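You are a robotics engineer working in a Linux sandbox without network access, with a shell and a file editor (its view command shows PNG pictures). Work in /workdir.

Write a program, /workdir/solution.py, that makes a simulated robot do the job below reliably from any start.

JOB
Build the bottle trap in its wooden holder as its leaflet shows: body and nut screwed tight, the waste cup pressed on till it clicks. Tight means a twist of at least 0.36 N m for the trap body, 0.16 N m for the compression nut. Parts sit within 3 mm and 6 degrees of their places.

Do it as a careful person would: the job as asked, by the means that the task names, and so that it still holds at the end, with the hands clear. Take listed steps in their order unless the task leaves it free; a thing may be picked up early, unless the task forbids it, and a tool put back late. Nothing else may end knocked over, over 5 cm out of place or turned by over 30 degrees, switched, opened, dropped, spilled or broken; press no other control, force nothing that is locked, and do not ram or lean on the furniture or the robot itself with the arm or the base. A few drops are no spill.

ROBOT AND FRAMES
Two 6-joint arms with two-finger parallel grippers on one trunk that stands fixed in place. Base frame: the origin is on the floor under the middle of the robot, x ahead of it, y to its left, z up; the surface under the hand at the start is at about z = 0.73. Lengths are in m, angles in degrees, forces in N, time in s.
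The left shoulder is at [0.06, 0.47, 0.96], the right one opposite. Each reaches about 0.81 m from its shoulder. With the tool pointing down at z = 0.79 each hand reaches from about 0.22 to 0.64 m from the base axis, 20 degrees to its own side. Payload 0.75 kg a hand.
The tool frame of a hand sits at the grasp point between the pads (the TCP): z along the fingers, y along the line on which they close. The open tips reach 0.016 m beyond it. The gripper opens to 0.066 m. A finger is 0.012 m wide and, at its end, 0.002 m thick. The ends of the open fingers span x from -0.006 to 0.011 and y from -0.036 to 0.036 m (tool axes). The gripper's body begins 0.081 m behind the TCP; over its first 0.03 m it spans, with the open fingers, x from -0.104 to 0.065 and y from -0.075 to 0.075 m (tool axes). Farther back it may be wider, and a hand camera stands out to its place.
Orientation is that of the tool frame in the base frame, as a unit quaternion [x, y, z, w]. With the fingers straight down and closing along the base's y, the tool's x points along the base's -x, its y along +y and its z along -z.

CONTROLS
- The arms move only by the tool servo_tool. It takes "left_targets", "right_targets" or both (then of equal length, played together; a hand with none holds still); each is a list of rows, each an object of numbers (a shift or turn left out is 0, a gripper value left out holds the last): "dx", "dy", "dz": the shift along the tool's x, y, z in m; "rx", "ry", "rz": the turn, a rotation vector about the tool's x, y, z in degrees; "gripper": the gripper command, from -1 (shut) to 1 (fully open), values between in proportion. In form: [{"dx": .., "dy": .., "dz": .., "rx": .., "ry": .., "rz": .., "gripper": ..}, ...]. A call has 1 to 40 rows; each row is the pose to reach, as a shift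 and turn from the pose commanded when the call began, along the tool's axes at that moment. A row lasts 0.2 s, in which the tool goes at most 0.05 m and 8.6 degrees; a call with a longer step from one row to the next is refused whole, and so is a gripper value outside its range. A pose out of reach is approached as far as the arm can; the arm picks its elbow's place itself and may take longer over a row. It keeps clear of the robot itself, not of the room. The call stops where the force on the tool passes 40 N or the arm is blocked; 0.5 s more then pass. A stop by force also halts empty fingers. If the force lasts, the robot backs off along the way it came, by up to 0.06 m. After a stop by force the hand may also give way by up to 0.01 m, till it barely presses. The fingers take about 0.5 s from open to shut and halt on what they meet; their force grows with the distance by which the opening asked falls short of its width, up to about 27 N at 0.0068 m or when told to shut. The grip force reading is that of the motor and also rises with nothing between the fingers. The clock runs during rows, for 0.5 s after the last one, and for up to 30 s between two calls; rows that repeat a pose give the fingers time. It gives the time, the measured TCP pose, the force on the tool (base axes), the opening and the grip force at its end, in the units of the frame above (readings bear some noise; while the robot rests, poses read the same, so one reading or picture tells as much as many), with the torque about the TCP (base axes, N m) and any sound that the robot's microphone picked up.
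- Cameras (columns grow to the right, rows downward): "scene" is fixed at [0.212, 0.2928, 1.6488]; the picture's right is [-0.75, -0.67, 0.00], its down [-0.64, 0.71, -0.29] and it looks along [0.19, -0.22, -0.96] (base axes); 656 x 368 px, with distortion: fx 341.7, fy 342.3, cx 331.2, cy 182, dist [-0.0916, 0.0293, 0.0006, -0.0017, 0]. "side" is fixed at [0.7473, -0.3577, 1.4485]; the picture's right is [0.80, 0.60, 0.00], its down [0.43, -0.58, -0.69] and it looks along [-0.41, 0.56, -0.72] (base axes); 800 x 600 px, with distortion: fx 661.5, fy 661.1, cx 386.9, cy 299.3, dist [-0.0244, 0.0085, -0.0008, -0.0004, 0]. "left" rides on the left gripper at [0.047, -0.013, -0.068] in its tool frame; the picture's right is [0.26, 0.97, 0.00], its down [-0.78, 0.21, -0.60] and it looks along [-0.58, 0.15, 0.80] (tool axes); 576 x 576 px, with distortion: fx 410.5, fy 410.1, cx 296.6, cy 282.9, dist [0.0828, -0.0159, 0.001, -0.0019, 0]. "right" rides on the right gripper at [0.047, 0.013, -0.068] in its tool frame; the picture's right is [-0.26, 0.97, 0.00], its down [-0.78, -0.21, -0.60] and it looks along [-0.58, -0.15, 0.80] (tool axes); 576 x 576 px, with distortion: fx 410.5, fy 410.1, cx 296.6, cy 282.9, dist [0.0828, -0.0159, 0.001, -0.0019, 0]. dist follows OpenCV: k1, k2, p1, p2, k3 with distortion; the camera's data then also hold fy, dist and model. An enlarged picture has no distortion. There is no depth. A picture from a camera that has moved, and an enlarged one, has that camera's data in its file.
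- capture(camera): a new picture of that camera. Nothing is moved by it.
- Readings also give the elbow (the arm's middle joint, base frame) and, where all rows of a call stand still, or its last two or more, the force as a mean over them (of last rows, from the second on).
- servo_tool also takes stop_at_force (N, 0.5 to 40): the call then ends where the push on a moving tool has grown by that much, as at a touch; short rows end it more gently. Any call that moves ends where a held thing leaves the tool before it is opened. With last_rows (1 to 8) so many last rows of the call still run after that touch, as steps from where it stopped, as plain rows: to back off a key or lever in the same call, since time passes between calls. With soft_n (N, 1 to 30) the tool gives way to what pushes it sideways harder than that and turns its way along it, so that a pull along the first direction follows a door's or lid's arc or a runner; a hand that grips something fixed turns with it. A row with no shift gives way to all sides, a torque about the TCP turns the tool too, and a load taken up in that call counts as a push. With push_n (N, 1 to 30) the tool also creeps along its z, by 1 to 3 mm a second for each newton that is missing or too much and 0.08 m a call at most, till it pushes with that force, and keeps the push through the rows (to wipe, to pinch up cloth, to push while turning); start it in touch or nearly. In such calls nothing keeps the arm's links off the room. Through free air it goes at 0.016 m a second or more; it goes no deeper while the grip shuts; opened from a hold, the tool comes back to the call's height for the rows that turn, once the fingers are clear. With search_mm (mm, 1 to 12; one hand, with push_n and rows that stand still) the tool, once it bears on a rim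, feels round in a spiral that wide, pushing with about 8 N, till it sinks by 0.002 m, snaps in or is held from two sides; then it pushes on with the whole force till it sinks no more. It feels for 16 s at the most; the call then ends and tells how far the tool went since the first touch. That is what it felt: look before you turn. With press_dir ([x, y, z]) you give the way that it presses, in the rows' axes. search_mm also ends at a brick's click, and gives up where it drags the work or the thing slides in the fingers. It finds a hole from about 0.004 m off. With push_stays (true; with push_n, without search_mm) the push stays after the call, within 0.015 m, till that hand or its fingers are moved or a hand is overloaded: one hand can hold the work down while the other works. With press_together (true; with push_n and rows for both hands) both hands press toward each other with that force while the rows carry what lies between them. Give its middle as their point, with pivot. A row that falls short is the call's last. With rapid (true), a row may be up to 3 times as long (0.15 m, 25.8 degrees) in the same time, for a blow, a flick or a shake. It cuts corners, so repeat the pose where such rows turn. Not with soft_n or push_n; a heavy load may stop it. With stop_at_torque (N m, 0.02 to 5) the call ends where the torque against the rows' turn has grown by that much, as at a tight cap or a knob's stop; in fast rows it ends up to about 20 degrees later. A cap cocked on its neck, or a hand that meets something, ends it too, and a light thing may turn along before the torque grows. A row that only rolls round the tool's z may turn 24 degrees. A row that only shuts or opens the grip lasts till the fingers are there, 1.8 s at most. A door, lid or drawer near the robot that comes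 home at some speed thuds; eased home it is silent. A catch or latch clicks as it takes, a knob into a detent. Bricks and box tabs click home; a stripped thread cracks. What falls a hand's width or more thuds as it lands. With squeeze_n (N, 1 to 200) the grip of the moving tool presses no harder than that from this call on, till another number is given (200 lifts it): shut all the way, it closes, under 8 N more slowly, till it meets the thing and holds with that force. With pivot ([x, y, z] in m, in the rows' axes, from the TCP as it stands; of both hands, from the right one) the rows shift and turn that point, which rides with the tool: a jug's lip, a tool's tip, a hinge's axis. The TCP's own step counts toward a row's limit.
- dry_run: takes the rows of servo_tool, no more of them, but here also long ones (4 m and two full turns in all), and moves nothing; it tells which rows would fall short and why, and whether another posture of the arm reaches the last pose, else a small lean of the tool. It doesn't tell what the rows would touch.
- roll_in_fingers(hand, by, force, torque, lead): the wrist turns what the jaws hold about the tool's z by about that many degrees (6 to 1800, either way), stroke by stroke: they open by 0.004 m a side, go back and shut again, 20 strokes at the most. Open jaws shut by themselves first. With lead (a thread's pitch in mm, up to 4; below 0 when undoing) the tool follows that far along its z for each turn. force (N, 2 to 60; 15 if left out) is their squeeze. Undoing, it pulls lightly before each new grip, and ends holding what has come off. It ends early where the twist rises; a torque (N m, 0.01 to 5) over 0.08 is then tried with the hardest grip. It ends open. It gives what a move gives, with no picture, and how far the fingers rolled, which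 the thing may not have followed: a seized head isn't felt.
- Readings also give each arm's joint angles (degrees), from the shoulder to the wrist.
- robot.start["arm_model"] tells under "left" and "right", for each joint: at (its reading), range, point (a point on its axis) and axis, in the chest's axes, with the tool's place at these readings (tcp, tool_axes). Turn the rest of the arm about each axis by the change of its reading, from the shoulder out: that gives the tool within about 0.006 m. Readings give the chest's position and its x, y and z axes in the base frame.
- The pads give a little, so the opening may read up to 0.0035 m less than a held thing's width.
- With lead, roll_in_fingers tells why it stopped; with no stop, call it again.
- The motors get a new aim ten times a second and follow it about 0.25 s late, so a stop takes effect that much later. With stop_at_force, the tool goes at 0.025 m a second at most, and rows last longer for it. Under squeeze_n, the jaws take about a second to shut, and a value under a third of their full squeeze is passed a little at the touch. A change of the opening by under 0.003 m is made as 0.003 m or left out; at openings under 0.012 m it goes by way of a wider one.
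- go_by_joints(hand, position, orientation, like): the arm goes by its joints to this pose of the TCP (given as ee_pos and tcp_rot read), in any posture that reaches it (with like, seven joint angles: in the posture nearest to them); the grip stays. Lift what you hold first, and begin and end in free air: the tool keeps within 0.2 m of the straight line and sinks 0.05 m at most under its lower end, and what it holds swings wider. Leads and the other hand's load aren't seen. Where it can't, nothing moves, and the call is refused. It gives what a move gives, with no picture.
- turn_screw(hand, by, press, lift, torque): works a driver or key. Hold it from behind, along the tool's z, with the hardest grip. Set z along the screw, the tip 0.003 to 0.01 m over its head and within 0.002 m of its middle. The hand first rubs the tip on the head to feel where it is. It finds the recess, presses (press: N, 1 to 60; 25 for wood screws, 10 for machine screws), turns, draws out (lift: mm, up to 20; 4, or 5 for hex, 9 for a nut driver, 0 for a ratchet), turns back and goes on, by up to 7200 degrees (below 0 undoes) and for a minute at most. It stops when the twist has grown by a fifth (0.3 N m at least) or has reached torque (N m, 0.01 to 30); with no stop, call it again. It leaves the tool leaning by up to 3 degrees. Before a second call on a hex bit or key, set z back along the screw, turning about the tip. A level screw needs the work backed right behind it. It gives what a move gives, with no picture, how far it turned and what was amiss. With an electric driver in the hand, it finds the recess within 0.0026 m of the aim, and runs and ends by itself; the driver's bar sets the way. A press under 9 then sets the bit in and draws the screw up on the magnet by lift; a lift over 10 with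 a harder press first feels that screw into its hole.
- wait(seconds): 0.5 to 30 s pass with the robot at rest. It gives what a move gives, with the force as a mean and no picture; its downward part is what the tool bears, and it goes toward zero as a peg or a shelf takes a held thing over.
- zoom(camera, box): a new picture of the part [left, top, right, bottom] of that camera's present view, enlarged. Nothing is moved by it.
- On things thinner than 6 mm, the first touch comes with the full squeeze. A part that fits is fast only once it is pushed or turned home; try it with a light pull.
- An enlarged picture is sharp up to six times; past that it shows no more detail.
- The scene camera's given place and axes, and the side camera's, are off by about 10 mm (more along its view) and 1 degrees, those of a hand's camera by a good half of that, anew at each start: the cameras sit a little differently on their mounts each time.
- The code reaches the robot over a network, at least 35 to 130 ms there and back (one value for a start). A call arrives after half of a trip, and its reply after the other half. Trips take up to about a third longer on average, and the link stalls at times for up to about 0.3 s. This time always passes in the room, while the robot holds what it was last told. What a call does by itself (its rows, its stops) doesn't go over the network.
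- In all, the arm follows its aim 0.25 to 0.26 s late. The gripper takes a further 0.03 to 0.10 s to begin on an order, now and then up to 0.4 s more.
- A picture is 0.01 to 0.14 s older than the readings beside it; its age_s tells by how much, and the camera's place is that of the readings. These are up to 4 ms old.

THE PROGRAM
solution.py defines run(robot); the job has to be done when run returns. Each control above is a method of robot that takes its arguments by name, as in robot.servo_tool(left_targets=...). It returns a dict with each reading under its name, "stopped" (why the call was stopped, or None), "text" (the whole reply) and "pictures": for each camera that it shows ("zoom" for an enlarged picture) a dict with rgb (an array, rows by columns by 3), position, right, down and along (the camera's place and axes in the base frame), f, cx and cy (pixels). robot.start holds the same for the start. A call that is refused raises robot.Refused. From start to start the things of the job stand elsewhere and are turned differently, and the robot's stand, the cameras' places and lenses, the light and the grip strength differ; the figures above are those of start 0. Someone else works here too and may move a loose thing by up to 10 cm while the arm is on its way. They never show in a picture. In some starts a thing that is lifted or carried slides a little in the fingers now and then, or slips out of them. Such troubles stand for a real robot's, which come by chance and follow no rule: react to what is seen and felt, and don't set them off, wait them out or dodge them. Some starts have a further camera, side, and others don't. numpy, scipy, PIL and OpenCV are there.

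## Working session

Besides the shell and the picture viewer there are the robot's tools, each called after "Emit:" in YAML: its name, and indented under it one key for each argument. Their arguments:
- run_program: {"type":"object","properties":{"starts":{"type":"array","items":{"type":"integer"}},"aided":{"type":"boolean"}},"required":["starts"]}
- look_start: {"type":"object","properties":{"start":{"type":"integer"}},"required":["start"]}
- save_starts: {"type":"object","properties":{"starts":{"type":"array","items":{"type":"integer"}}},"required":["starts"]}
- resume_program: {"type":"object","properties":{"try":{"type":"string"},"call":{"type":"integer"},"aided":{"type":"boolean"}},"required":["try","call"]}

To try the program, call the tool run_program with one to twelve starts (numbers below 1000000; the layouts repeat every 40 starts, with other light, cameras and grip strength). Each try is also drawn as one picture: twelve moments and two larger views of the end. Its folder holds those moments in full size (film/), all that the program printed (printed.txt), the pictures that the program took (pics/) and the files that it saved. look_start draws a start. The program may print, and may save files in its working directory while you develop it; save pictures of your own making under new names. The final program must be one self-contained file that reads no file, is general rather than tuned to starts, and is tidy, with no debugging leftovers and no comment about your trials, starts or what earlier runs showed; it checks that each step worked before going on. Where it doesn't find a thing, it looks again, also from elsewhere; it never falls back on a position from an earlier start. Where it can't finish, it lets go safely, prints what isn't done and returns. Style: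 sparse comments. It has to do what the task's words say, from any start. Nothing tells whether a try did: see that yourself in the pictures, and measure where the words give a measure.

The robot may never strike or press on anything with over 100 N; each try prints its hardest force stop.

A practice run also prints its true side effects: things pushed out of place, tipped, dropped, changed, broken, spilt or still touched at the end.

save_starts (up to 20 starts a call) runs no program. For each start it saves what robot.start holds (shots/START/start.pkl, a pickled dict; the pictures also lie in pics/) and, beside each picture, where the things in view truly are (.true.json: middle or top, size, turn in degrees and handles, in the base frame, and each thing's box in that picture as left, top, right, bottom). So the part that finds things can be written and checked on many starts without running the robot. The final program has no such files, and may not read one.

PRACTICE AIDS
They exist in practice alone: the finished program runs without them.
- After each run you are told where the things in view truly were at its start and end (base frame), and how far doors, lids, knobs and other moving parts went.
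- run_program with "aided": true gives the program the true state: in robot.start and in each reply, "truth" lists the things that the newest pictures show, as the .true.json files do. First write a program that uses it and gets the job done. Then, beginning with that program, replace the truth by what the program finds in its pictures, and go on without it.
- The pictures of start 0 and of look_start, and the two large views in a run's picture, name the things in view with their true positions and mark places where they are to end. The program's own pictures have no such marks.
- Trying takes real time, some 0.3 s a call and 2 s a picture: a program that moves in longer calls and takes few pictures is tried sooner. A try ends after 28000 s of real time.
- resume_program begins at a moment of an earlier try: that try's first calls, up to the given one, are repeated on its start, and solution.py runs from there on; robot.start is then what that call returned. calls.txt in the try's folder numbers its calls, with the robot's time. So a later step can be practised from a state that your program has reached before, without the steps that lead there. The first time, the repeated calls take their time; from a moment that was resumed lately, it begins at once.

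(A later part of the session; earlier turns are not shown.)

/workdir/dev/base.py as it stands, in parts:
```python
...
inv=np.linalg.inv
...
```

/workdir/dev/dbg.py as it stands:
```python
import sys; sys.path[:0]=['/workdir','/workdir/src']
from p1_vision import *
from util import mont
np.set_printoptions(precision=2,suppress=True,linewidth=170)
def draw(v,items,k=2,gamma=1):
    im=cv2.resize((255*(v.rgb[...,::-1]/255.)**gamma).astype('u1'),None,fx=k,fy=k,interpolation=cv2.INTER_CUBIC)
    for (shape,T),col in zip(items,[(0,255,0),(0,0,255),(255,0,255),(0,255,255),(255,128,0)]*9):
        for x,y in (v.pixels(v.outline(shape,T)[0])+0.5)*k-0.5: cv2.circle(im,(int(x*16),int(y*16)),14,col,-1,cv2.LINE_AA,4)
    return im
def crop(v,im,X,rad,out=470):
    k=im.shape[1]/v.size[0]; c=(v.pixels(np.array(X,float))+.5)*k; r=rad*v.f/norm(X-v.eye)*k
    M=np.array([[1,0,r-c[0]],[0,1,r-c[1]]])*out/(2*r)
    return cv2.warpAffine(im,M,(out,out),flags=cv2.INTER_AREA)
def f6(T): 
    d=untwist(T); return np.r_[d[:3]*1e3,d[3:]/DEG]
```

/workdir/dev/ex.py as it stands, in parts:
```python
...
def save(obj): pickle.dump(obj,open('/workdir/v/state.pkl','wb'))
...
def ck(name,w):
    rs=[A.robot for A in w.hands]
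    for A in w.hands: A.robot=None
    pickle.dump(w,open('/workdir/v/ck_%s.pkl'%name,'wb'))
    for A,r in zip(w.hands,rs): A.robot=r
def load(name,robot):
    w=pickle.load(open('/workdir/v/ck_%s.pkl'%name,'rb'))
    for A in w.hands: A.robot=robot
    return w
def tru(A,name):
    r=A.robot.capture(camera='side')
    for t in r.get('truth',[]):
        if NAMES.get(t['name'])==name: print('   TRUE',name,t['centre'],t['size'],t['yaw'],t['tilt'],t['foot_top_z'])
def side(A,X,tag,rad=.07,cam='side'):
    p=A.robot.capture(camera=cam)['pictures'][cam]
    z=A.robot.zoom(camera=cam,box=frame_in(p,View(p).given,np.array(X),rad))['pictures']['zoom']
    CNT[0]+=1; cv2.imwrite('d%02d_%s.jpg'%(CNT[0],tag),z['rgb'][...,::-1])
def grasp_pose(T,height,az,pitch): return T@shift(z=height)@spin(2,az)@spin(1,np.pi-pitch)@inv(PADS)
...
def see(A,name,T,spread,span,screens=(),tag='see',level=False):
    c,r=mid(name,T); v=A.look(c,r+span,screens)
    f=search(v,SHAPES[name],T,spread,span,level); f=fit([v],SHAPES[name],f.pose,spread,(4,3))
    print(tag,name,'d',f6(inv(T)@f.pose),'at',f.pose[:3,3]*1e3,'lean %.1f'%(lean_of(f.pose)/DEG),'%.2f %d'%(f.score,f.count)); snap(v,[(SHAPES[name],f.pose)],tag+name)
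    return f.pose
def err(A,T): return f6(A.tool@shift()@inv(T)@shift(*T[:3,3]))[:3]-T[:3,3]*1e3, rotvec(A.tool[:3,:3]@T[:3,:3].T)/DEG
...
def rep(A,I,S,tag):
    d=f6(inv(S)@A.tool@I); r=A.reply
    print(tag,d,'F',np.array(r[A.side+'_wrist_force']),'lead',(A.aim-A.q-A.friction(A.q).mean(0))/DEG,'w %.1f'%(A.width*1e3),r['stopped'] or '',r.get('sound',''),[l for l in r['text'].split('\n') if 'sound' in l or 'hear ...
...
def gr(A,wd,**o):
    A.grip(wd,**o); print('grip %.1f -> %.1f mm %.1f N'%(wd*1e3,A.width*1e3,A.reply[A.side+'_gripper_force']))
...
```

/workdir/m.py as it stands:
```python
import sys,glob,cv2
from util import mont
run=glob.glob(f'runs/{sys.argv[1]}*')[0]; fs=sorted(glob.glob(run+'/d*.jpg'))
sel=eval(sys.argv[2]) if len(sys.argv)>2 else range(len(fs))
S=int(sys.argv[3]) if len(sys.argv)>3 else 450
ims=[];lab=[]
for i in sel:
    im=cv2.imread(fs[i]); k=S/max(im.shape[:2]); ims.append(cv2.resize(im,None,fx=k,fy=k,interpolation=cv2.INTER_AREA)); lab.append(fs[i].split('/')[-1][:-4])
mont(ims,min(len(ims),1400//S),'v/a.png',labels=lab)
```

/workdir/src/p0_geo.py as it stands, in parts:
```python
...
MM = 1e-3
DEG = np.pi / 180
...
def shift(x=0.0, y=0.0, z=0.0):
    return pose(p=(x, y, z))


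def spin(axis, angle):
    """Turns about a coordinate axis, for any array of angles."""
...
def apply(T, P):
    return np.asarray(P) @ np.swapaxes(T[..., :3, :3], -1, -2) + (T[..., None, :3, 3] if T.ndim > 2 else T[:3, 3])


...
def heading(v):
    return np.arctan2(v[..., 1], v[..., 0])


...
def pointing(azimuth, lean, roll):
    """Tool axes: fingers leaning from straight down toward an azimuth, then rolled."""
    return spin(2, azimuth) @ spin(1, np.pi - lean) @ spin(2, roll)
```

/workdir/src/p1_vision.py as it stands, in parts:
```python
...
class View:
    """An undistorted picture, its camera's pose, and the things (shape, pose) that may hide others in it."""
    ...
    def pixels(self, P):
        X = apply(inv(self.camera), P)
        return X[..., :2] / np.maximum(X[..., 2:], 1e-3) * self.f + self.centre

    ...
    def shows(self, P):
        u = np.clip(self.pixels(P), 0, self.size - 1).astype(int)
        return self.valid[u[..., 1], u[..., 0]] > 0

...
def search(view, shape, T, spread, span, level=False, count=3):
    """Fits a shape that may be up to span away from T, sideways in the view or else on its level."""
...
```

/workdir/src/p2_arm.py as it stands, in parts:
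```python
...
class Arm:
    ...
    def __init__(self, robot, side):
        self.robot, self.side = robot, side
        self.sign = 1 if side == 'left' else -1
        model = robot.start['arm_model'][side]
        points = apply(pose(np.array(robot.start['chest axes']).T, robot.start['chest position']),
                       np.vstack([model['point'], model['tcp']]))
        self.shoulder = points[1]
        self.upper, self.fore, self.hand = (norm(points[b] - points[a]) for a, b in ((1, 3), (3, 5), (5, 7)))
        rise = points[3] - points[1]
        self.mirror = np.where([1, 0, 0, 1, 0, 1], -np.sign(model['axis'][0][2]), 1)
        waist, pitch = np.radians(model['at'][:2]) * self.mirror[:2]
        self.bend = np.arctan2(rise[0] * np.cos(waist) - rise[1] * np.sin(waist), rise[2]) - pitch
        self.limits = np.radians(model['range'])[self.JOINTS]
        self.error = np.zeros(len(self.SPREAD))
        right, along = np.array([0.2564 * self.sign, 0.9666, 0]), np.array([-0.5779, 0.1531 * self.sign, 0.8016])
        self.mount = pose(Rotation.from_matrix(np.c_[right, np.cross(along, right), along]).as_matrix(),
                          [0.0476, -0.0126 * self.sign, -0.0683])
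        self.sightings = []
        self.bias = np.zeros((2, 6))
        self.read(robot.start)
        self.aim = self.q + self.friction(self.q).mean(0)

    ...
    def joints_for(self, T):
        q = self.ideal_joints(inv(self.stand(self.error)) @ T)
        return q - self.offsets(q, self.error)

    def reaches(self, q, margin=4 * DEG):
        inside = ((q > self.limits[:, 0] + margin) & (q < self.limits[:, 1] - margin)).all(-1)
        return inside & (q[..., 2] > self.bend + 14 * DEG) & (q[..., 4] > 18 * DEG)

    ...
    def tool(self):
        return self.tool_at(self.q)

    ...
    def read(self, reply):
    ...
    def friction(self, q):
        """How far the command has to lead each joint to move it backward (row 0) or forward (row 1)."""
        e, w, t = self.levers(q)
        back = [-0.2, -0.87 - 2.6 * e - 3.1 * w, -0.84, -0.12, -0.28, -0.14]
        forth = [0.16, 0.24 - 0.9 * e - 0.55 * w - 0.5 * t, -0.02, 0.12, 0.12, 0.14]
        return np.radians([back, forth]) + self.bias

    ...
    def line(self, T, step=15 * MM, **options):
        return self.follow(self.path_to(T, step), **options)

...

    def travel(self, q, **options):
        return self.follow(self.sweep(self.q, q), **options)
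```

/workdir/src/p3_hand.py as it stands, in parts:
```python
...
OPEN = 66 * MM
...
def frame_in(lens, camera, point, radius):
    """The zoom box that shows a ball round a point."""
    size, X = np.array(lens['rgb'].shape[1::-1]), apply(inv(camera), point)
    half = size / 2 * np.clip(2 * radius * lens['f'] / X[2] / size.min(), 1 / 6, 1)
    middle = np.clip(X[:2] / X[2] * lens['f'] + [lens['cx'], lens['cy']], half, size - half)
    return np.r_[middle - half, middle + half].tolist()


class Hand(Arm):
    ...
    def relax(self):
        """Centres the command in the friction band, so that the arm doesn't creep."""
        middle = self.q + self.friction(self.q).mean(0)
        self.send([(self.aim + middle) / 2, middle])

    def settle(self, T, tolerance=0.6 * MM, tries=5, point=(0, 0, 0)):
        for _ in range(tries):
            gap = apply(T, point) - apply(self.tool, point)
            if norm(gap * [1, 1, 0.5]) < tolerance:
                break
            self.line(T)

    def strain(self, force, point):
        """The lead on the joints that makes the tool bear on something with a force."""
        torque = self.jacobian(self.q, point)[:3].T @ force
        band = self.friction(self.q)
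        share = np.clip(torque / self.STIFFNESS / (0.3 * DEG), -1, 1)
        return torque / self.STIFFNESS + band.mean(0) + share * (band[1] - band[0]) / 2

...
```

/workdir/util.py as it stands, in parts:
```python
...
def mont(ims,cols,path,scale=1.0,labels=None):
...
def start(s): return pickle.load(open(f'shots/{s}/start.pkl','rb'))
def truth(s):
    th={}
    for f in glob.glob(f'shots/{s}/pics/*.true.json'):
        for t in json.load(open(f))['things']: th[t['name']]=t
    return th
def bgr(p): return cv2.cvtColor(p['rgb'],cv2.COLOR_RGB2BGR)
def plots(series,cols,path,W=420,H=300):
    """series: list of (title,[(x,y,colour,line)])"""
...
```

View /workdir/v/a.png

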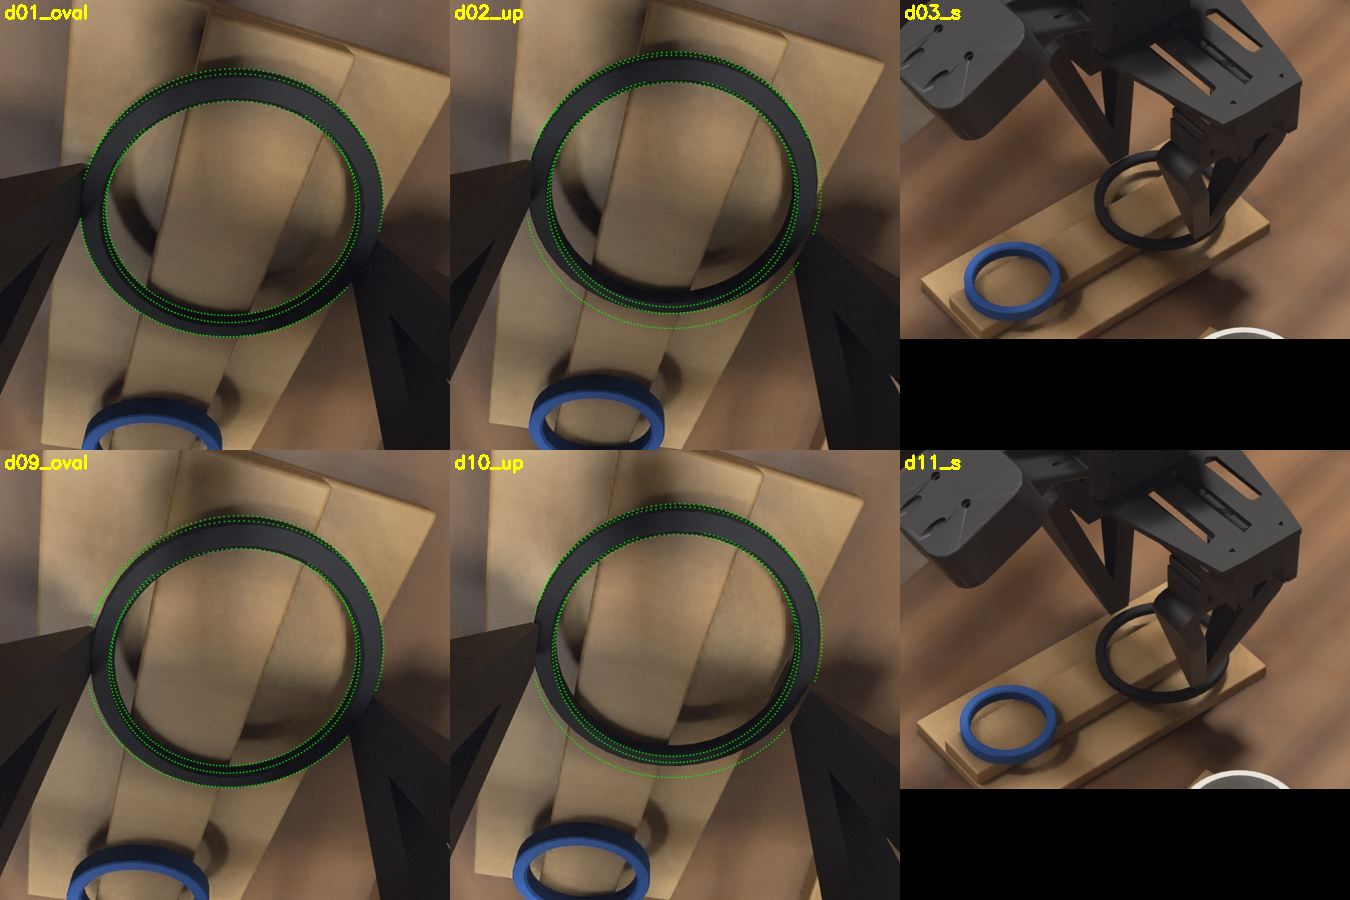

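```bash
cd /workdir; cat > t8.py <<'E'
import sys; sys.path[:0]=['dev','src']
from dbg import *; from util import *
kp=np.array([118,126,196,33,86,20])
allE=[]
for s in (0,1,2):
    D=pickle.load(open(f'runs/019_start{s}/fr.pkl','rb'))
    E=np.array([(d['eff']/kp-(d['aim']-d['q']))/DEG for d in D]); L=np.array([[1,*d['lev']] for d in D])
    allE.append((E,L))
E=np.vstack([e for e,l in allE]); L=np.vstack([l for e,l in allE])
C=np.linalg.solve(L.T@L+np.diag([0,.003,.003,.003]),L.T@E); print(C.T); R=E-L@C
print('std',R.std(0))
for lag in (1,2,3,5,7,14): print(lag,(R[lag:]*R[:-lag]).mean(0)/R.var(0))
plots([(f'j{j}',[(np.arange(98),R[:98,j],(200,0,0),1)]) for j in range(6)],3,'v/a.png',480,260)
E
python3 t8.py
```

```text
[[ 0.2   0.75 -0.06 -0.58]
 [ 0.16  1.32  1.13  0.59]
 [ 0.25 -0.31  0.28  0.09]
 [ 0.15  0.4   0.26 -0.73]
 [ 0.08 -0.09 -0.7   0.64]
 [-0.24 -0.92  0.46  0.41]]
std [0.14 0.15 0.2  0.25 0.21 0.31]
1 [ 0.17 -0.04  0.    0.46  0.04 -0.07]
2 [0.18 0.02 0.15 0.39 0.23 0.17]
3 [0.12 0.04 0.06 0.34 0.14 0.12]
5 [0.21 0.05 0.1  0.19 0.06 0.02]
7 [ 0.07  0.03  0.11  0.05  0.03 -0.15]
14 [0.12 0.05 0.14 0.04 0.15 0.11]
```

View /workdir/v/a.png

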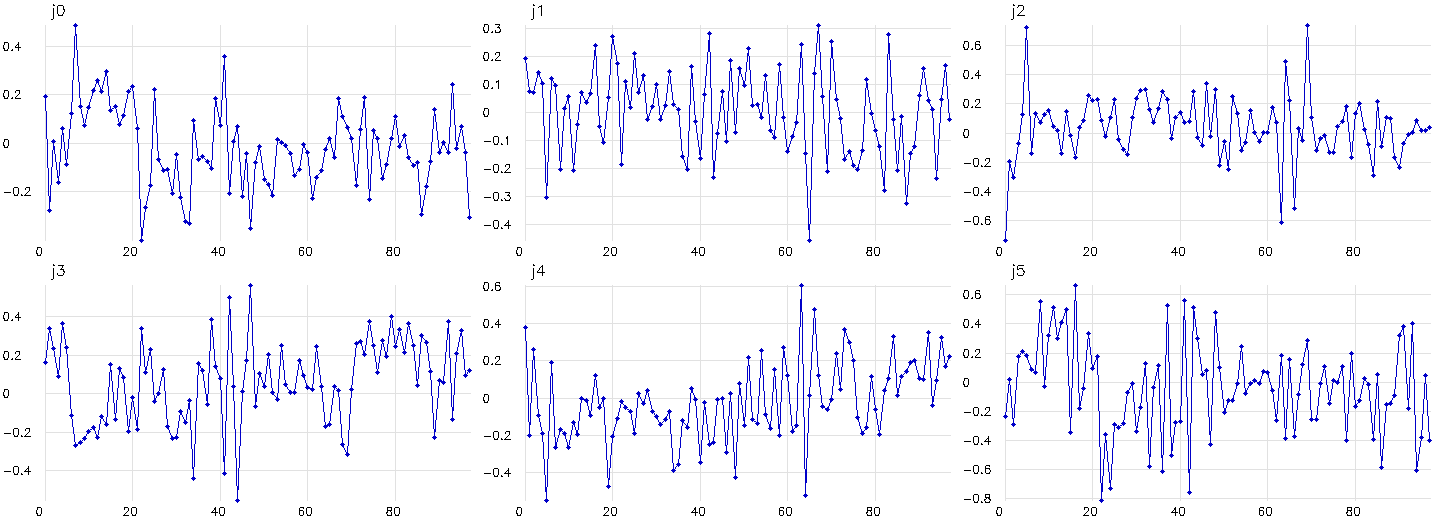

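```bash
cd /workdir; python3 - <<'E'
s=open('/workdir/src/p2_arm.py').read()
s=s.replace("self.bias = np.zeros((2, 6))","self.trim = np.zeros(6)").replace("+ self.bias","+ self.trim")
s=s.replace('''    def travel(self, q, **options):
''','''    def travel(self, q, **options):
        self.trim = np.zeros(6)
''')
open('/workdir/src/p2_arm.py','w').write(s)
s=open('/workdir/src/p3_hand.py').read()
a=s.index("    def settle("); b=s.index("    def strain(")
s=s[:a]+'''    def settle(self, T, tolerance=0.6 * MM, tries=6, point=(0, 0, 0)):
        """Goes to a pose nearby and corrects until a point of the tool is where it should be."""
        for _ in range(tries):
            if norm((apply(T, point) - apply(self.tool, point)) * [1, 1, 0.6]) < tolerance:
                break
            self.line(T)
            self.trim = np.clip(self.trim + 0.4 * (self.joints_for(T) - self.q), -0.5 * DEG, 0.5 * DEG)

'''+s[b:]
open('/workdir/src/p3_hand.py','w').write(s)
s=open('/workdir/dev/ex.py').read()
s=s.replace("    for A in w.hands: A.robot=robot\n","    for A in w.hands: A.robot=robot; A.trim=getattr(A,'trim',np.zeros(6))\n")
open('/workdir/dev/ex.py','w').write(s)
E
cat > solution.py <<'E'
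import sys; sys.path[:0]=['/workdir/dev','/workdir/src']
from ex import *
def run(robot):
    w=load('b',robot); A=w.hands[0]; T=w.T; H=w.H; B=w.B
    for wd,z in ((.057,-.001),(.054,.001),(.050,.001),(.044,.001)):
        g=lambda T:grasp_pose(T,z,-105*DEG,0)
        A.settle(g(T),.6*MM); A.relax(); print('at',*err(A,g(T)))
        gr(A,wd,rows=4); print(A.width)
        side(A,T[:3,3],'s',.03)
        A.line(shift(z=.003)@A.tool,2*MM); print('up',*err(A,g(T))); side(A,T[:3,3],'s',.03)
        A.line(shift(z=.007)@A.tool,2*MM); print('up',*err(A,g(T)),A.width); side(A,T[:3,3],'s',.03)
        A.line(shift(z=.002)@g(T),2*MM); A.relax(); gr(A,OPEN)
        T=see(A,'bowl seal',T,[.002,.002,.0005]+[.002,.002,1e-4],.003)
E
```

```text
(no output)
```

Emit:
resume_program:
  try: "016_start0"
  call: 69
  aided: true

```text
start 0: the program ran to its end; ended at 167 s after 74 calls; force stops 0; side effects: none; picture: runs/021_start0/film.png
truly, at the start (base frame, m): trap bowl middle [0.604, 0.145, 0.76], turned -52.0 degrees; bowl seal middle [0.323, 0.187, 0.746], turned -105.0 degrees; inlet tube middle [0.454, -0.108, 0.782], turned 43.0 degrees; tube seal middle [0.302, 0.109, 0.747], turned -105.0 degrees; basket strainer middle [0.411, 0.327, 0.744], turned 158.0 degrees; trap body middle [0.558, 0.31, 0.756], turned 165.0 degrees; compression nut middle [0.421, 0.006, 0.742], turned 73.0 degrees; waste cup middle [0.334, -0.065, 0.749], turned 102.0 degrees; soap tank middle [0.31, 0.41, 0.753], turned -90.0 degrees; drip dish middle [0.395, 0.41, 0.738], turned -90.0 degrees; bristle head middle [0.49, 0.41, 0.749], turned -90.0 degrees; tube stand middle [0.525, -0.035, 0.747], turned -90.0 degrees; tank cap middle [0.565, 0.41, 0.739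], turned -90.0 degrees; seal rest middle [0.314, 0.153, 0.737], turned -15.0 degrees
truly, at the end (base frame, m): trap bowl middle [0.435, 0.091, 0.768], turned -90.0 degrees; bowl seal middle [0.351, 0.175, 0.741], turned -94.0 degrees; inlet tube middle [0.454, -0.108, 0.782], turned 43.0 degrees; tube seal middle [0.305, 0.107, 0.747], turned -106.0 degrees; basket strainer middle [0.411, 0.327, 0.744], turned 158.0 degrees; trap body middle [0.558, 0.31, 0.756], turned 165.0 degrees; compression nut middle [0.421, 0.006, 0.742], turned 73.0 degrees; waste cup middle [0.334, -0.065, 0.749], turned 102.0 degrees; seal rest middle [0.317, 0.15, 0.737], turned -15.0 degrees; soap tank middle [0.31, 0.41, 0.753], turned -90.0 degrees; plate divider middle [0.375, -0.48, 0.778], turned -90.0 degrees; drip dish middle [0.395, 0.41, 0.738], turned -90.0 degrees; plate divider middle [0.415, -0.48, 0.778], turned -90.0 degrees; plate divider middle [0.455, -0.48, 0.778], turned -90.0 degrees; bristle head middle [0.49, 0.41, 0.749], turned -90.0 degrees; tube stand middle [0.525, -0.035, 0.747], turned -90.0 degrees
at [ 0.29 -0.3  -0.1 ] [-0.06 -0.04 -0.11]
grip 57.0 -> 57.3 mm 1.8 N
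0.0573
up [ 0.56 -0.61  3.08] [-0.15 -0.15 -0.13]
up [ 0.36 -0.45 10.23] [-0.01 -0.01 -0.17] 0.0569
grip 66.0 -> 65.9 mm 0.0 N
see bowl seal d [ 1.59 -1.22  0.37  0.   -0.02  0.  ] at [321.04 182.27 744.92] lean 0.4 0.83 681
at [-0.1   0.47  0.89] [-0.08 -0.11 -0.02]
grip 54.0 -> 54.2 mm 0.9 N
0.0542
up [ 0.75 -0.46  4.31] [-0.35 -0.37 -0.04]
up [ 1.49 -1.27 12.08] [-0.65 -0.61  0.03] 0.0538
grip 66.0 -> 65.9 mm 0.0 N
see bowl seal d [ 1.89 -2.33 -0.06 -0.02 -0.04 -0.  ] at [322.93 179.94 744.84] lean 0.3 0.83 680
at [ 0.17 -0.29  0.41] [-0.16 -0.16 -0.24]
grip 50.0 -> 50.3 mm 1.1 N
0.0503
up [ 0.98 -0.89  4.05] [-0.4  -0.38 -0.23]
up [ 1.07 -1.3  11.95] [-0.51 -0.46 -0.23] 0.0499
grip 66.0 -> 65.9 mm 0.0 N
see bowl seal d [ 3.49 -0.73  0.05  0.03 -0.03 -0.  ] at [326.42 179.22 744.87] lean 0.3 0.83 680
at [ 0.81 -1.61  1.63] [0.   0.03 0.09]
grip 44.0 -> 44.5 mm 1.0 N
0.0445
up [ 1.24 -1.92  5.19] [-0.16 -0.11  0.05]
up [ 0.39 -1.2  11.92] [0.06 0.09 0.12] 0.0441
grip 66.0 -> 65.9 mm 0.0 N
see bowl seal d [ 3.22 -2.7   1.36 -0.08 -0.09 -0.  ] at [329.65 176.51 746.21] lean 0.2 0.18 656
```

```bash
cd /workdir; python3 m.py 021 "[0,1,2,4,5,6,8,9,10,12,13,14]"
```

```text
(no output)
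```

View /workdir/v/a.png

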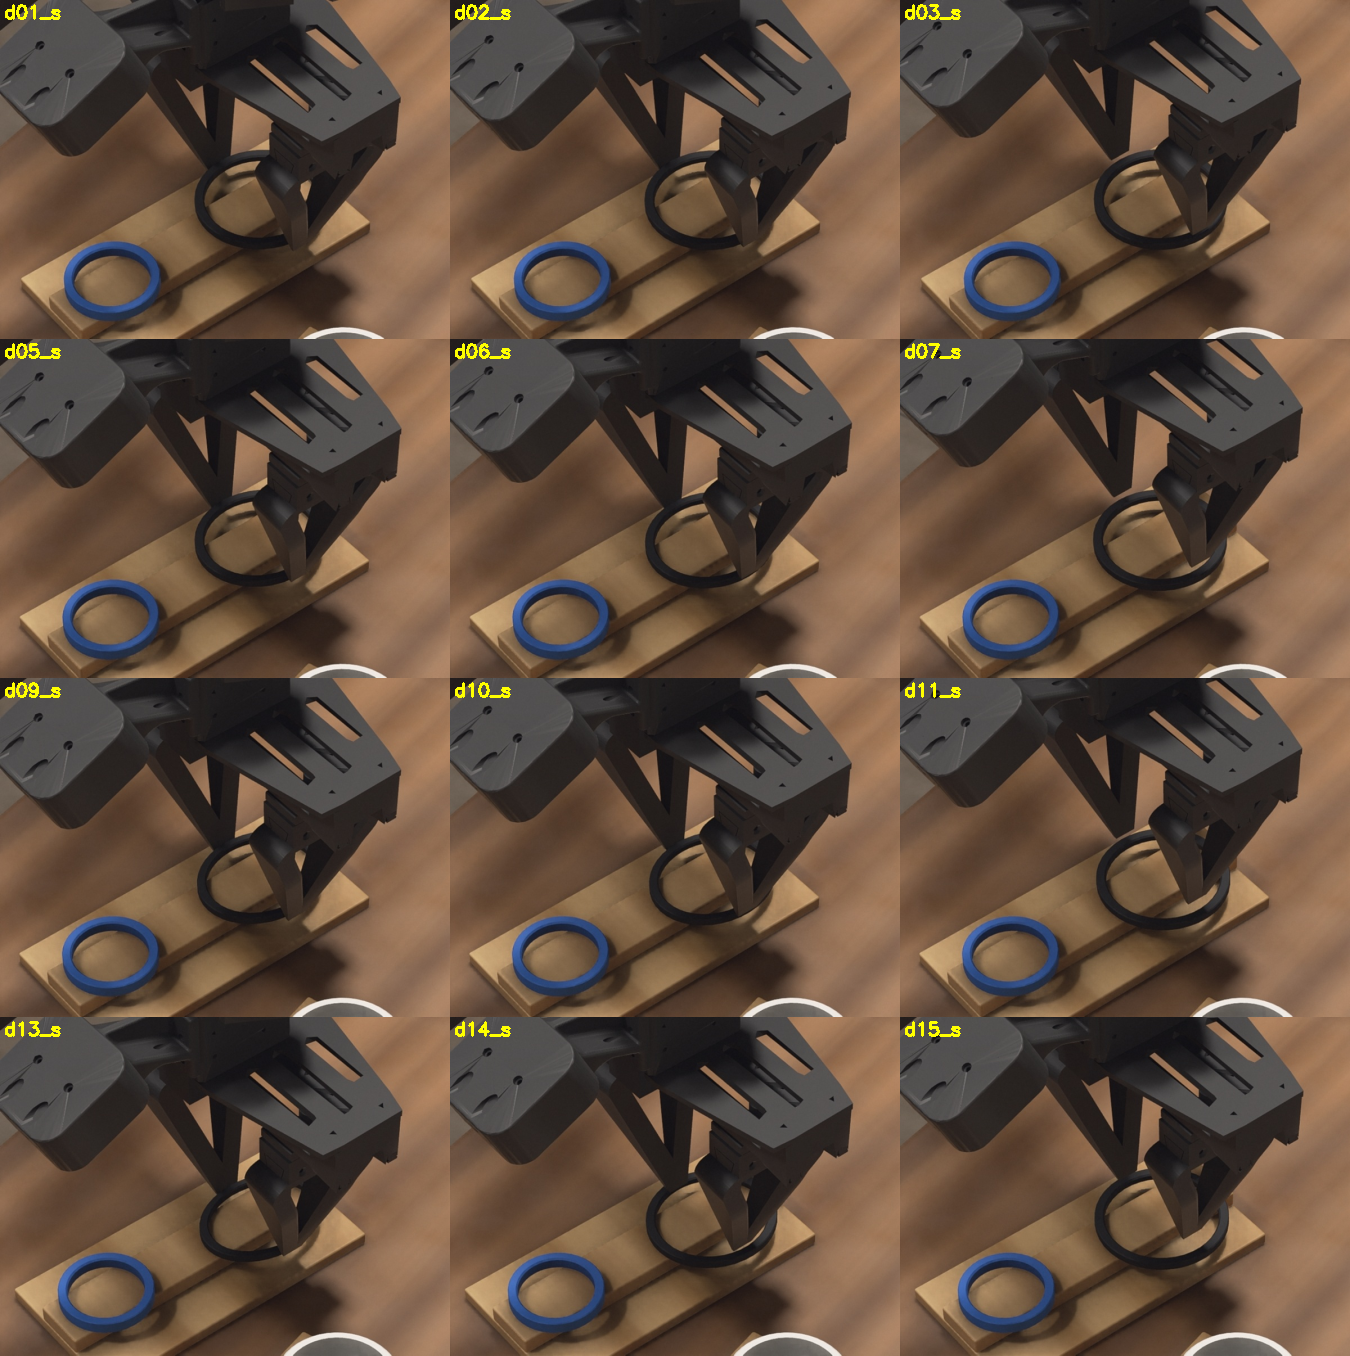

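```bash
cd /workdir; cat >> dev/ex.py <<'E'
def wall(T,r,z,az,pitch,sd=1): return T@spin(2,az-heading(T[:3,0]))@shift(y=sd*r,z=z)@spin(1,np.pi-pitch)@shift(-3.6*MM,0,-13.6*MM)
E
cat > solution.py <<'E'
import sys; sys.path[:0]=['/workdir/dev','/workdir/src']
from ex import *
def run(robot):
    w=load('b',robot); A=w.hands[0]; T=w.T; H=w.H; B=w.B
    g=lambda T:wall(T,.0273,.0008,-105*DEG,0)
    A.line(shift(z=.015)@A.tool); A.line(shift(z=.012)@g(T),grip=.016); A.settle(shift(z=.008)@g(T)); A.settle(g(T),.6*MM); A.relax(); print('at',*err(A,g(T)))
    gr(A,0); I=inv(A.tool)@T
    A.line(shift(z=.08)@A.tool); A.relax()
    I=inv(A.tool)@see(A,'bowl seal',A.tool@I,[.002]*3+[.1,.1,1e-4],.003,tag='held')
    S=shift(*B[:2,3],.738+.0438)@spin(2,heading((A.tool@I)[:3,0])+40*DEG)
    A.travel(A.joints_for(shift(z=.05)@S@inv(I))); A.line(shift(z=.024)@S@inv(I)); A.relax()
    I=inv(A.tool)@see(A,'bowl seal',A.tool@I,[.002]*3+[.05,.05,1e-4],.003,tag='held')
    B=see(A,'bowl',B,[.002]*3+[.01]*3,.003,[(SHAPES['holder'],H),(SHAPES['bowl seal'],A.tool@I)])
    S[:2,3]=apply(B,[0,0,.06])[:2]
    print('tip in ring',apply(inv(I),[.0036,0,.0136])*1e3)
    A.settle(shift(z=.019)@S@inv(I)); rep(A,I,S,'above')
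    A.settle(shift(z=.016)@S@inv(I)); A.relax(); rep(A,I,S,'above')
    see(A,'bowl seal',A.tool@I,[.002]*3+[.05,.05,1e-4],.003,[(SHAPES['bowl'],B)],tag='held')
    side(A,H[:3,3]+.06*UP,'in',.04); gr(A,.014); side(A,H[:3,3]+.06*UP,'in',.04); A.line(shift(z=.03)@A.tool)
    see(A,'bowl seal',S,[.002]*3+[.05,.05,1e-4],.003,[(SHAPES['bowl'],B)]); tru(A,'bowl seal'); w.B=B
    ck('c',w)
E
```

```text
(no output)
```

Emit:
resume_program:
  try: "016_start0"
  call: 69
  aided: true

```text
start 0: the program ran to its end; ended at 133 s after 33 calls; force stops 0; side effects: none; picture: runs/022_start0/film.png
truly, at the start (base frame, m): trap bowl middle [0.604, 0.145, 0.76], turned -52.0 degrees; bowl seal middle [0.323, 0.187, 0.746], turned -105.0 degrees; inlet tube middle [0.454, -0.108, 0.782], turned 43.0 degrees; tube seal middle [0.302, 0.109, 0.747], turned -105.0 degrees; basket strainer middle [0.411, 0.327, 0.744], turned 158.0 degrees; trap body middle [0.558, 0.31, 0.756], turned 165.0 degrees; compression nut middle [0.421, 0.006, 0.742], turned 73.0 degrees; waste cup middle [0.334, -0.065, 0.749], turned 102.0 degrees; soap tank middle [0.31, 0.41, 0.753], turned -90.0 degrees; drip dish middle [0.395, 0.41, 0.738], turned -90.0 degrees; bristle head middle [0.49, 0.41, 0.749], turned -90.0 degrees; tube stand middle [0.525, -0.035, 0.747], turned -90.0 degrees; tank cap middle [0.565, 0.41, 0.739], turned -90.0 degrees; seal rest middle [0.314, 0.153, 0.737], turned -15.0 degrees
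truly, at the end (base frame, m): trap bowl middle [0.434, 0.09, 0.768], turned -90.0 degrees; bowl seal middle [0.435, 0.089, 0.784], turned -65.0 degrees; inlet tube middle [0.454, -0.108, 0.782], turned 43.0 degrees; tube seal middle [0.302, 0.109, 0.747], turned -105.0 degrees; basket strainer middle [0.411, 0.327, 0.744], turned 158.0 degrees; trap body middle [0.558, 0.31, 0.756], turned 165.0 degrees; compression nut middle [0.421, 0.006, 0.742], turned 73.0 degrees; waste cup middle [0.334, -0.065, 0.749], turned 102.0 degrees; tube stand middle [0.525, -0.035, 0.747], turned -90.0 degrees; seal rest middle [0.314, 0.153, 0.737], turned -15.0 degrees; plate divider middle [0.375, -0.48, 0.778], turned -90.0 degrees; plate divider middle [0.415, -0.48, 0.778], turned -90.0 degrees; plate divider middle [0.455, -0.48, 0.778], turned -90.0 degrees; plate divider middle [0.495, -0.48, 0.778], turned -90.0 degrees; divider block middle [0.455, -0.48, 0.741], turned -90.0 degrees; trap leaflet middle [0.778, 0.115, 0.863], turned -90.0 degrees
at [-0.55 -0.17 -0.22] [ 0.05  0.1  -0.11]
grip 0.0 -> 3.9 mm 27.2 N
held bowl seal d [-0.19 -0.4   0.92  0.22  0.8  -0.  ] at [319.09 183.64 826.12] lean 1.1 0.85 436
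held bowl seal d [-0.02 -0.03 -0.07 -0.04 -0.08 -0.  ] at [431.6   87.44 805.71] lean 0.5 0.81 433
see bowl d [ 0.29 -0.39  0.1  -0.26 -0.2  -0.  ] at [432.04  87.65 738.86] lean 0.5 0.69 353
tip in ring [25.92 -6.68  0.3 ]
above [-0.15  0.41 18.72  0.09 -0.01 -0.02] F [-12.   11.6   2.4] lead [ 0.17  1.33 -0.42 -0.1   0.18 -0.15] w 3.9   []
above [ 0.14  0.15 16.77 -0.22 -0.19 -0.14] F [ 5.8 -6.9 -0.1] lead [-0.01  0.03 -0.    0.   -0.09 -0.  ] w 3.9   []
held bowl seal d [ 0.01 -0.03  0.03 -0.05 -0.17 -0.  ] at [432.61  87.83 798.6 ] lean 0.4 0.82 433
grip 14.0 -> 14.0 mm 0.0 N
see bowl seal d [-1.62 -1.1   0.79 -4.16  1.82 -0.02] at [432.04  85.76 782.59] lean 4.5 0.78 230
   TRUE bowl seal [0.435, 0.089, 0.784] [0.059, 0.059, 0.004] -65.0 0 [0.782, 0.786]
```

```bash
cd /workdir; python3 m.py 022 "[0,1,3,4,5,6]"; tail -1 runs/022*/calls.txt
```

```text
102 133.4 s capture
```

View /workdir/v/a.png

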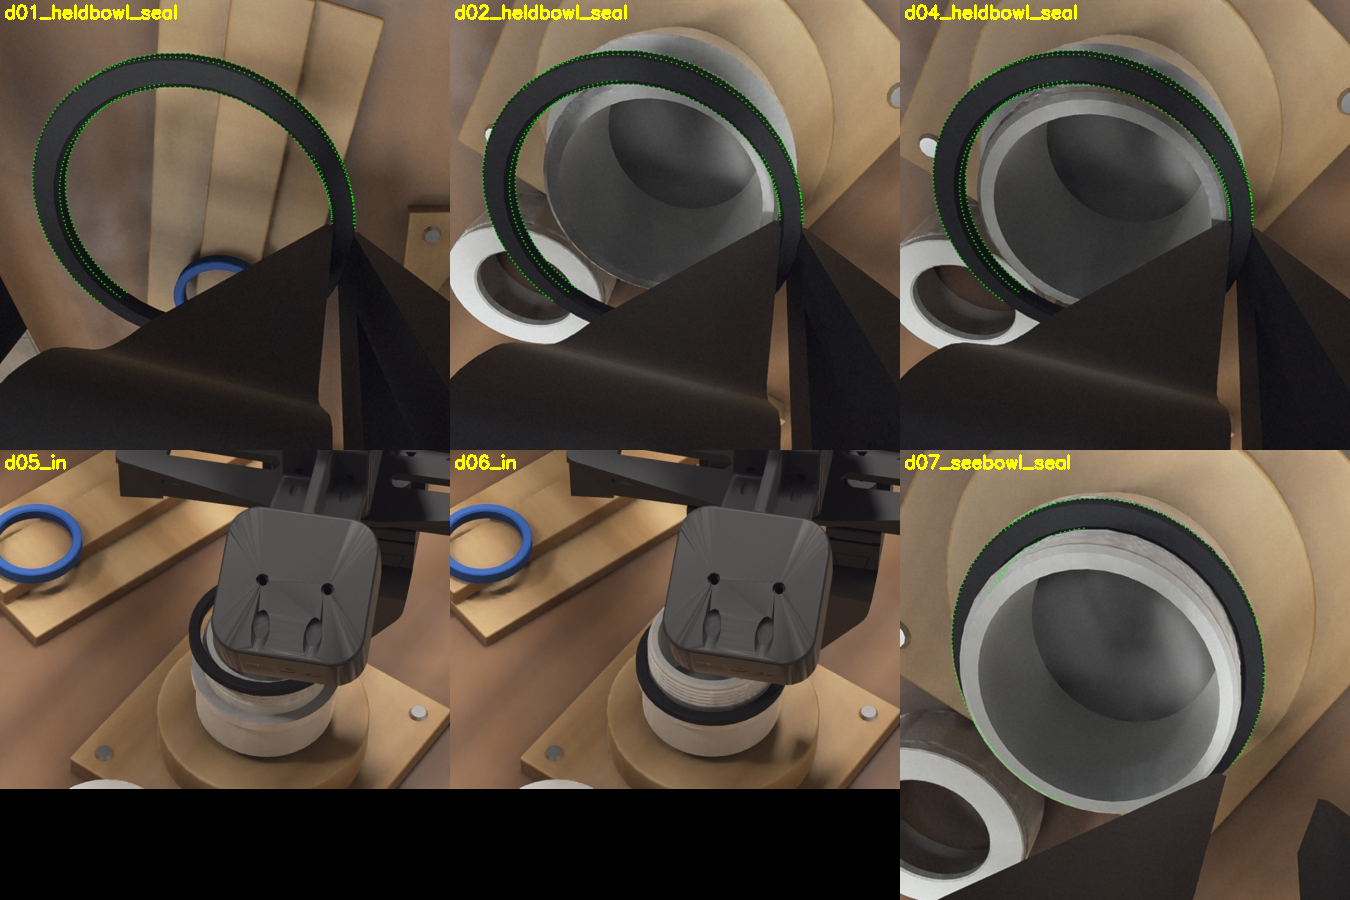

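```bash
cd /workdir; cat > solution.py <<'E'
import sys; sys.path[:0]=['/workdir/dev','/workdir/src']
from ex import *
def run(robot):
    w=load('c',robot); A=w.hands[0]; H=w.H; out=[]
    A.line(shift(z=.1)@A.tool,grip=OPEN)
    A.travel(A.joints_for(shift(.3,.45,1.0)@pointing(0,0,0)))
    cams={}
    for c in ('side','scene'):
        p=robot.capture(camera=c)['pictures'][c]; g=View(p).given
        z=View(robot.zoom(camera=c,box=frame_in(p,g,H[:3,3],.1))['pictures']['zoom'],None,[(SHAPES['bowl'],w.B)])
        f=search(z,SHAPES['holder'],H,[.02]*3+[.02]*3,.04); print(c,f.score,f6(inv(H)@f.pose))
        box=frame_in(p,g,np.array([.42,.2,.98]),.2)
        cams[c]=(H@inv(f.pose)@g,box,robot.zoom(camera=c,box=box)['pictures']['zoom'])
    for az,lean in ((-35,0),(-125,50),(55,55),(-80,70)):
        for roll in range(-180,180,45):
            T=shift(.42,.2,.98)@pointing(az*DEG,lean*DEG,roll*DEG)@shift(z=.07); q=A.joints_for(T)
            if not A.reaches(q): continue
            A.travel(q)
            for c,(cam,box,bg) in cams.items(): out.append((c,A.tool,robot.zoom(camera=c,box=box)['pictures']['zoom']))
    pickle.dump((cams,out),open('carve.pkl','wb'))
E
```

```text
(no output)
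```

Emit:
resume_program:
  try: "022_start0"
  call: 102

```text
start 0: the program ran to its end; ended at 270 s after 101 calls; force stops 0; side effects: none; picture: runs/023_start0/film.png
truly, at the start (base frame, m): trap bowl middle [0.604, 0.145, 0.76], turned -52.0 degrees; bowl seal middle [0.323, 0.187, 0.746], turned -105.0 degrees; inlet tube middle [0.454, -0.108, 0.782], turned 43.0 degrees; tube seal middle [0.302, 0.109, 0.747], turned -105.0 degrees; basket strainer middle [0.411, 0.327, 0.744], turned 158.0 degrees; trap body middle [0.558, 0.31, 0.756], turned 165.0 degrees; compression nut middle [0.421, 0.006, 0.742], turned 73.0 degrees; waste cup middle [0.334, -0.065, 0.749], turned 102.0 degrees; soap tank middle [0.31, 0.41, 0.753], turned -90.0 degrees; drip dish middle [0.395, 0.41, 0.738], turned -90.0 degrees; bristle head middle [0.49, 0.41, 0.749], turned -90.0 degrees; tube stand middle [0.525, -0.035, 0.747], turned -90.0 degrees; tank cap middle [0.565, 0.41, 0.739], turned -90.0 degrees; seal rest middle [0.314, 0.153, 0.737], turned -15.0 degrees
truly, at the end (base frame, m): trap bowl middle [0.434, 0.09, 0.768], turned -90.0 degrees; bowl seal middle [0.435, 0.089, 0.784], turned -65.0 degrees; inlet tube middle [0.454, -0.108, 0.782], turned 43.0 degrees; tube seal middle [0.302, 0.109, 0.747], turned -105.0 degrees; basket strainer middle [0.411, 0.327, 0.744], turned 158.0 degrees; trap body middle [0.558, 0.31, 0.756], turned 165.0 degrees; compression nut middle [0.421, 0.006, 0.742], turned 73.0 degrees; waste cup middle [0.334, -0.065, 0.749], turned 102.0 degrees; plate divider middle [0.375, -0.48, 0.778], turned -90.0 degrees; seal rest middle [0.314, 0.153, 0.737], turned -15.0 degrees; plate divider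 middle [0.415, -0.48, 0.778], turned -90.0 degrees; plate divider middle [0.455, -0.48, 0.778], turned -90.0 degrees; tube stand middle [0.525, -0.035, 0.747], turned -90.0 degrees; plate divider middle [0.495, -0.48, 0.778], turned -90.0 degrees; divider block middle [0.455, -0.48, 0.741], turned -90.0 degrees; plate divider middle [0.535, -0.48, 0.778], turned -90.0 degrees
side 0.7717779402708372 [ 17.17   3.07 -10.68   0.02  -0.59   0.11]
scene 0.9292760888351104 [ 0.9  -1.8  -7.43 -0.54  0.07  0.06]
```

```bash
cd /workdir; cat > t9.py <<'E'
import sys; sys.path[:0]=['dev','src']
from dbg import *; from util import *
cams,out=pickle.load(open(glob.glob('runs/023*/carve.pkl')[0],'rb'))
g=np.mgrid[-130:131:2.5,-110:111:2.5,-200:21:2.5]; P=g.reshape(3,-1).T*MM
miss=np.zeros(len(P)); ims=[]
for c,T,p in out:
    v=View(p,cams[c][0]); rgb=cv2.GaussianBlur(p['rgb'].astype('f4'),(0,0),1); bg=cv2.GaussianBlur(cams[c][2]['rgb'].astype('f4'),(0,0),1)
    sat=(rgb.max(2)-rgb.min(2))/(rgb.max(2)+8)
    free=(sat>.3)|((np.abs(rgb-bg).max(2)<6)&(bg.mean(2)>110))
    free=cv2.erode(free.astype('u1'),np.ones((3,3)))
    X=apply(T,P); u=np.clip(v.pixels(X),0,v.size-1).round().astype(int)
    miss+=v.shows(X)&(free[u[:,1],u[:,0]]>0)
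    im=bgr(p); im[free>0,1]=160; ims.append(cv2.resize(im,(400,300)))
V=(miss<=1).reshape(g.shape[1:]); np.save('v/vox.npy',V); print(len(out))
pr=[]
for ax in (1,0,2):
    im=cv2.resize((255-np.clip(V.sum(ax)*12+60*V.any(ax),0,255)).astype('u1').T,None,fx=4,fy=4,interpolation=cv2.INTER_NEAREST); im=cv2.cvtColor(im,cv2.COLOR_GRAY2BGR)
    lo={1:(-130,-200),0:(-110,-200),2:(-130,-110)}[ax]
    for t in range(-200,140,20):
        x=int((t-lo[0])*1.6+2); y=int((t-lo[1])*1.6+2); cv2.line(im,(x,0),(x,500),(0,0,255) if t==0 else (200,160,0)); cv2.line(im,(0,y),(500,y),(0,0,255) if t==0 else (200,160,0))
    pr.append(im)
mont(pr+[ims[k] for k in (0,4,20)],3,'v/a.png')
E
python3 t9.py
```

```text
60
```

View /workdir/v/a.png

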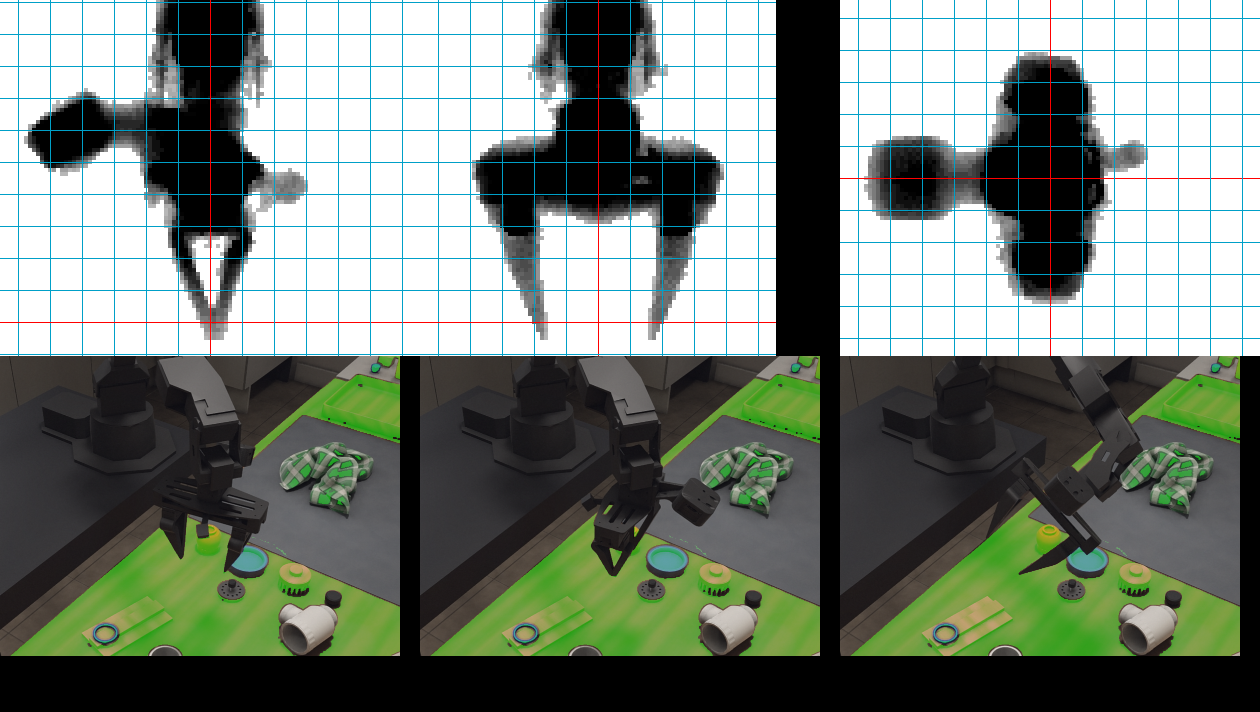

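```bash
cd /workdir; cat > t10.py <<'E'
from util import *
np.set_printoptions(precision=3,suppress=True)
for s in range(20):
    t=truth(s); 
    H=np.array(t['soap tank']['centre'][:2])+[.12,-.325] if 'soap tank' in t else None
    l=t.get('trap leaflet'); 
    print(s,H,l and (l['centre'],l['size'],l['yaw'],l['tilt']), 'stand',np.array(t['tube stand']['centre'][:2])-H if 'tube stand' in t and H is not None else None, 'side' in start(s)['pictures'])
print(set(k for s in range(20) for k in truth(s)))
ims=[cv2.resize(bgr(start(s)['pictures']['scene']),(460,258)) for s in range(0,18,2)]
mont(ims,3,'v/a.png',labels=range(0,18,2))
E
python3 t10.py
```

```text
0 [0.43  0.085] None stand [ 0.095 -0.12 ] True
1 [ 0.48  -0.065] None stand [ 0.095 -0.12 ] True
2 [ 0.43  -0.115] None stand [ 0.095 -0.12 ] True
3 [ 0.48  -0.065] None stand [ 0.095 -0.12 ] True
4 [ 0.43  -0.115] None stand None True
5 [0.43  0.035] ([0.748, 0.071, 0.863], [0.42, 0.193, 0.265], -89.0, 0) stand [ 0.095 -0.12 ] True
6 [ 0.43  -0.115] None stand [ 0.144 -0.067] True
7 [ 0.43  -0.115] ([0.724, -0.103, 0.863], [0.42, 0.193, 0.265], -94.0, 0) stand [ 0.095 -0.12 ] True
8 [0.43  0.085] ([0.765, 0.111, 0.863], [0.42, 0.193, 0.265], -88.0, 0) stand [ 0.095 -0.12 ] True
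9 [0.43  0.085] None stand [ 0.095 -0.12 ] True
10 [ 0.43  -0.015] None stand [ 0.095 -0.12 ] True
11 [ 0.48  -0.115] None stand [ 0.044 -0.103] True
12 [0.43  0.035] None stand [ 0.095 -0.12 ] True
13 [ 0.43  -0.115] ([0.77, -0.067, 0.863], [0.42, 0.193, 0.265], -93.0, 0) stand [ 0.095 -0.12 ] True
14 [ 0.48  -0.115] None stand [ 0.095 -0.12 ] True
15 [0.48  0.085] None stand [ 0.095 -0.12 ] True
16 [ 0.48  -0.065] None stand [ 0.095 -0.12 ] True
17 [0.48  0.035] None stand [ 0.095 -0.12 ] True
18 [0.43  0.085] None stand [ 0.095 -0.12 ] True
19 [0.43  0.085] None stand [ 0.095 -0.12 ] True
{'tube stand', 'trap body', 'soap tank', 'bowl seal', 'drip dish', 'trap leaflet', 'waste cup', 'seal rest', 'bristle head', 'basket strainer', 'plate divider', 'tube seal', 'trap bowl', 'compression nut', 'inlet tube', 'tank cap'}
```

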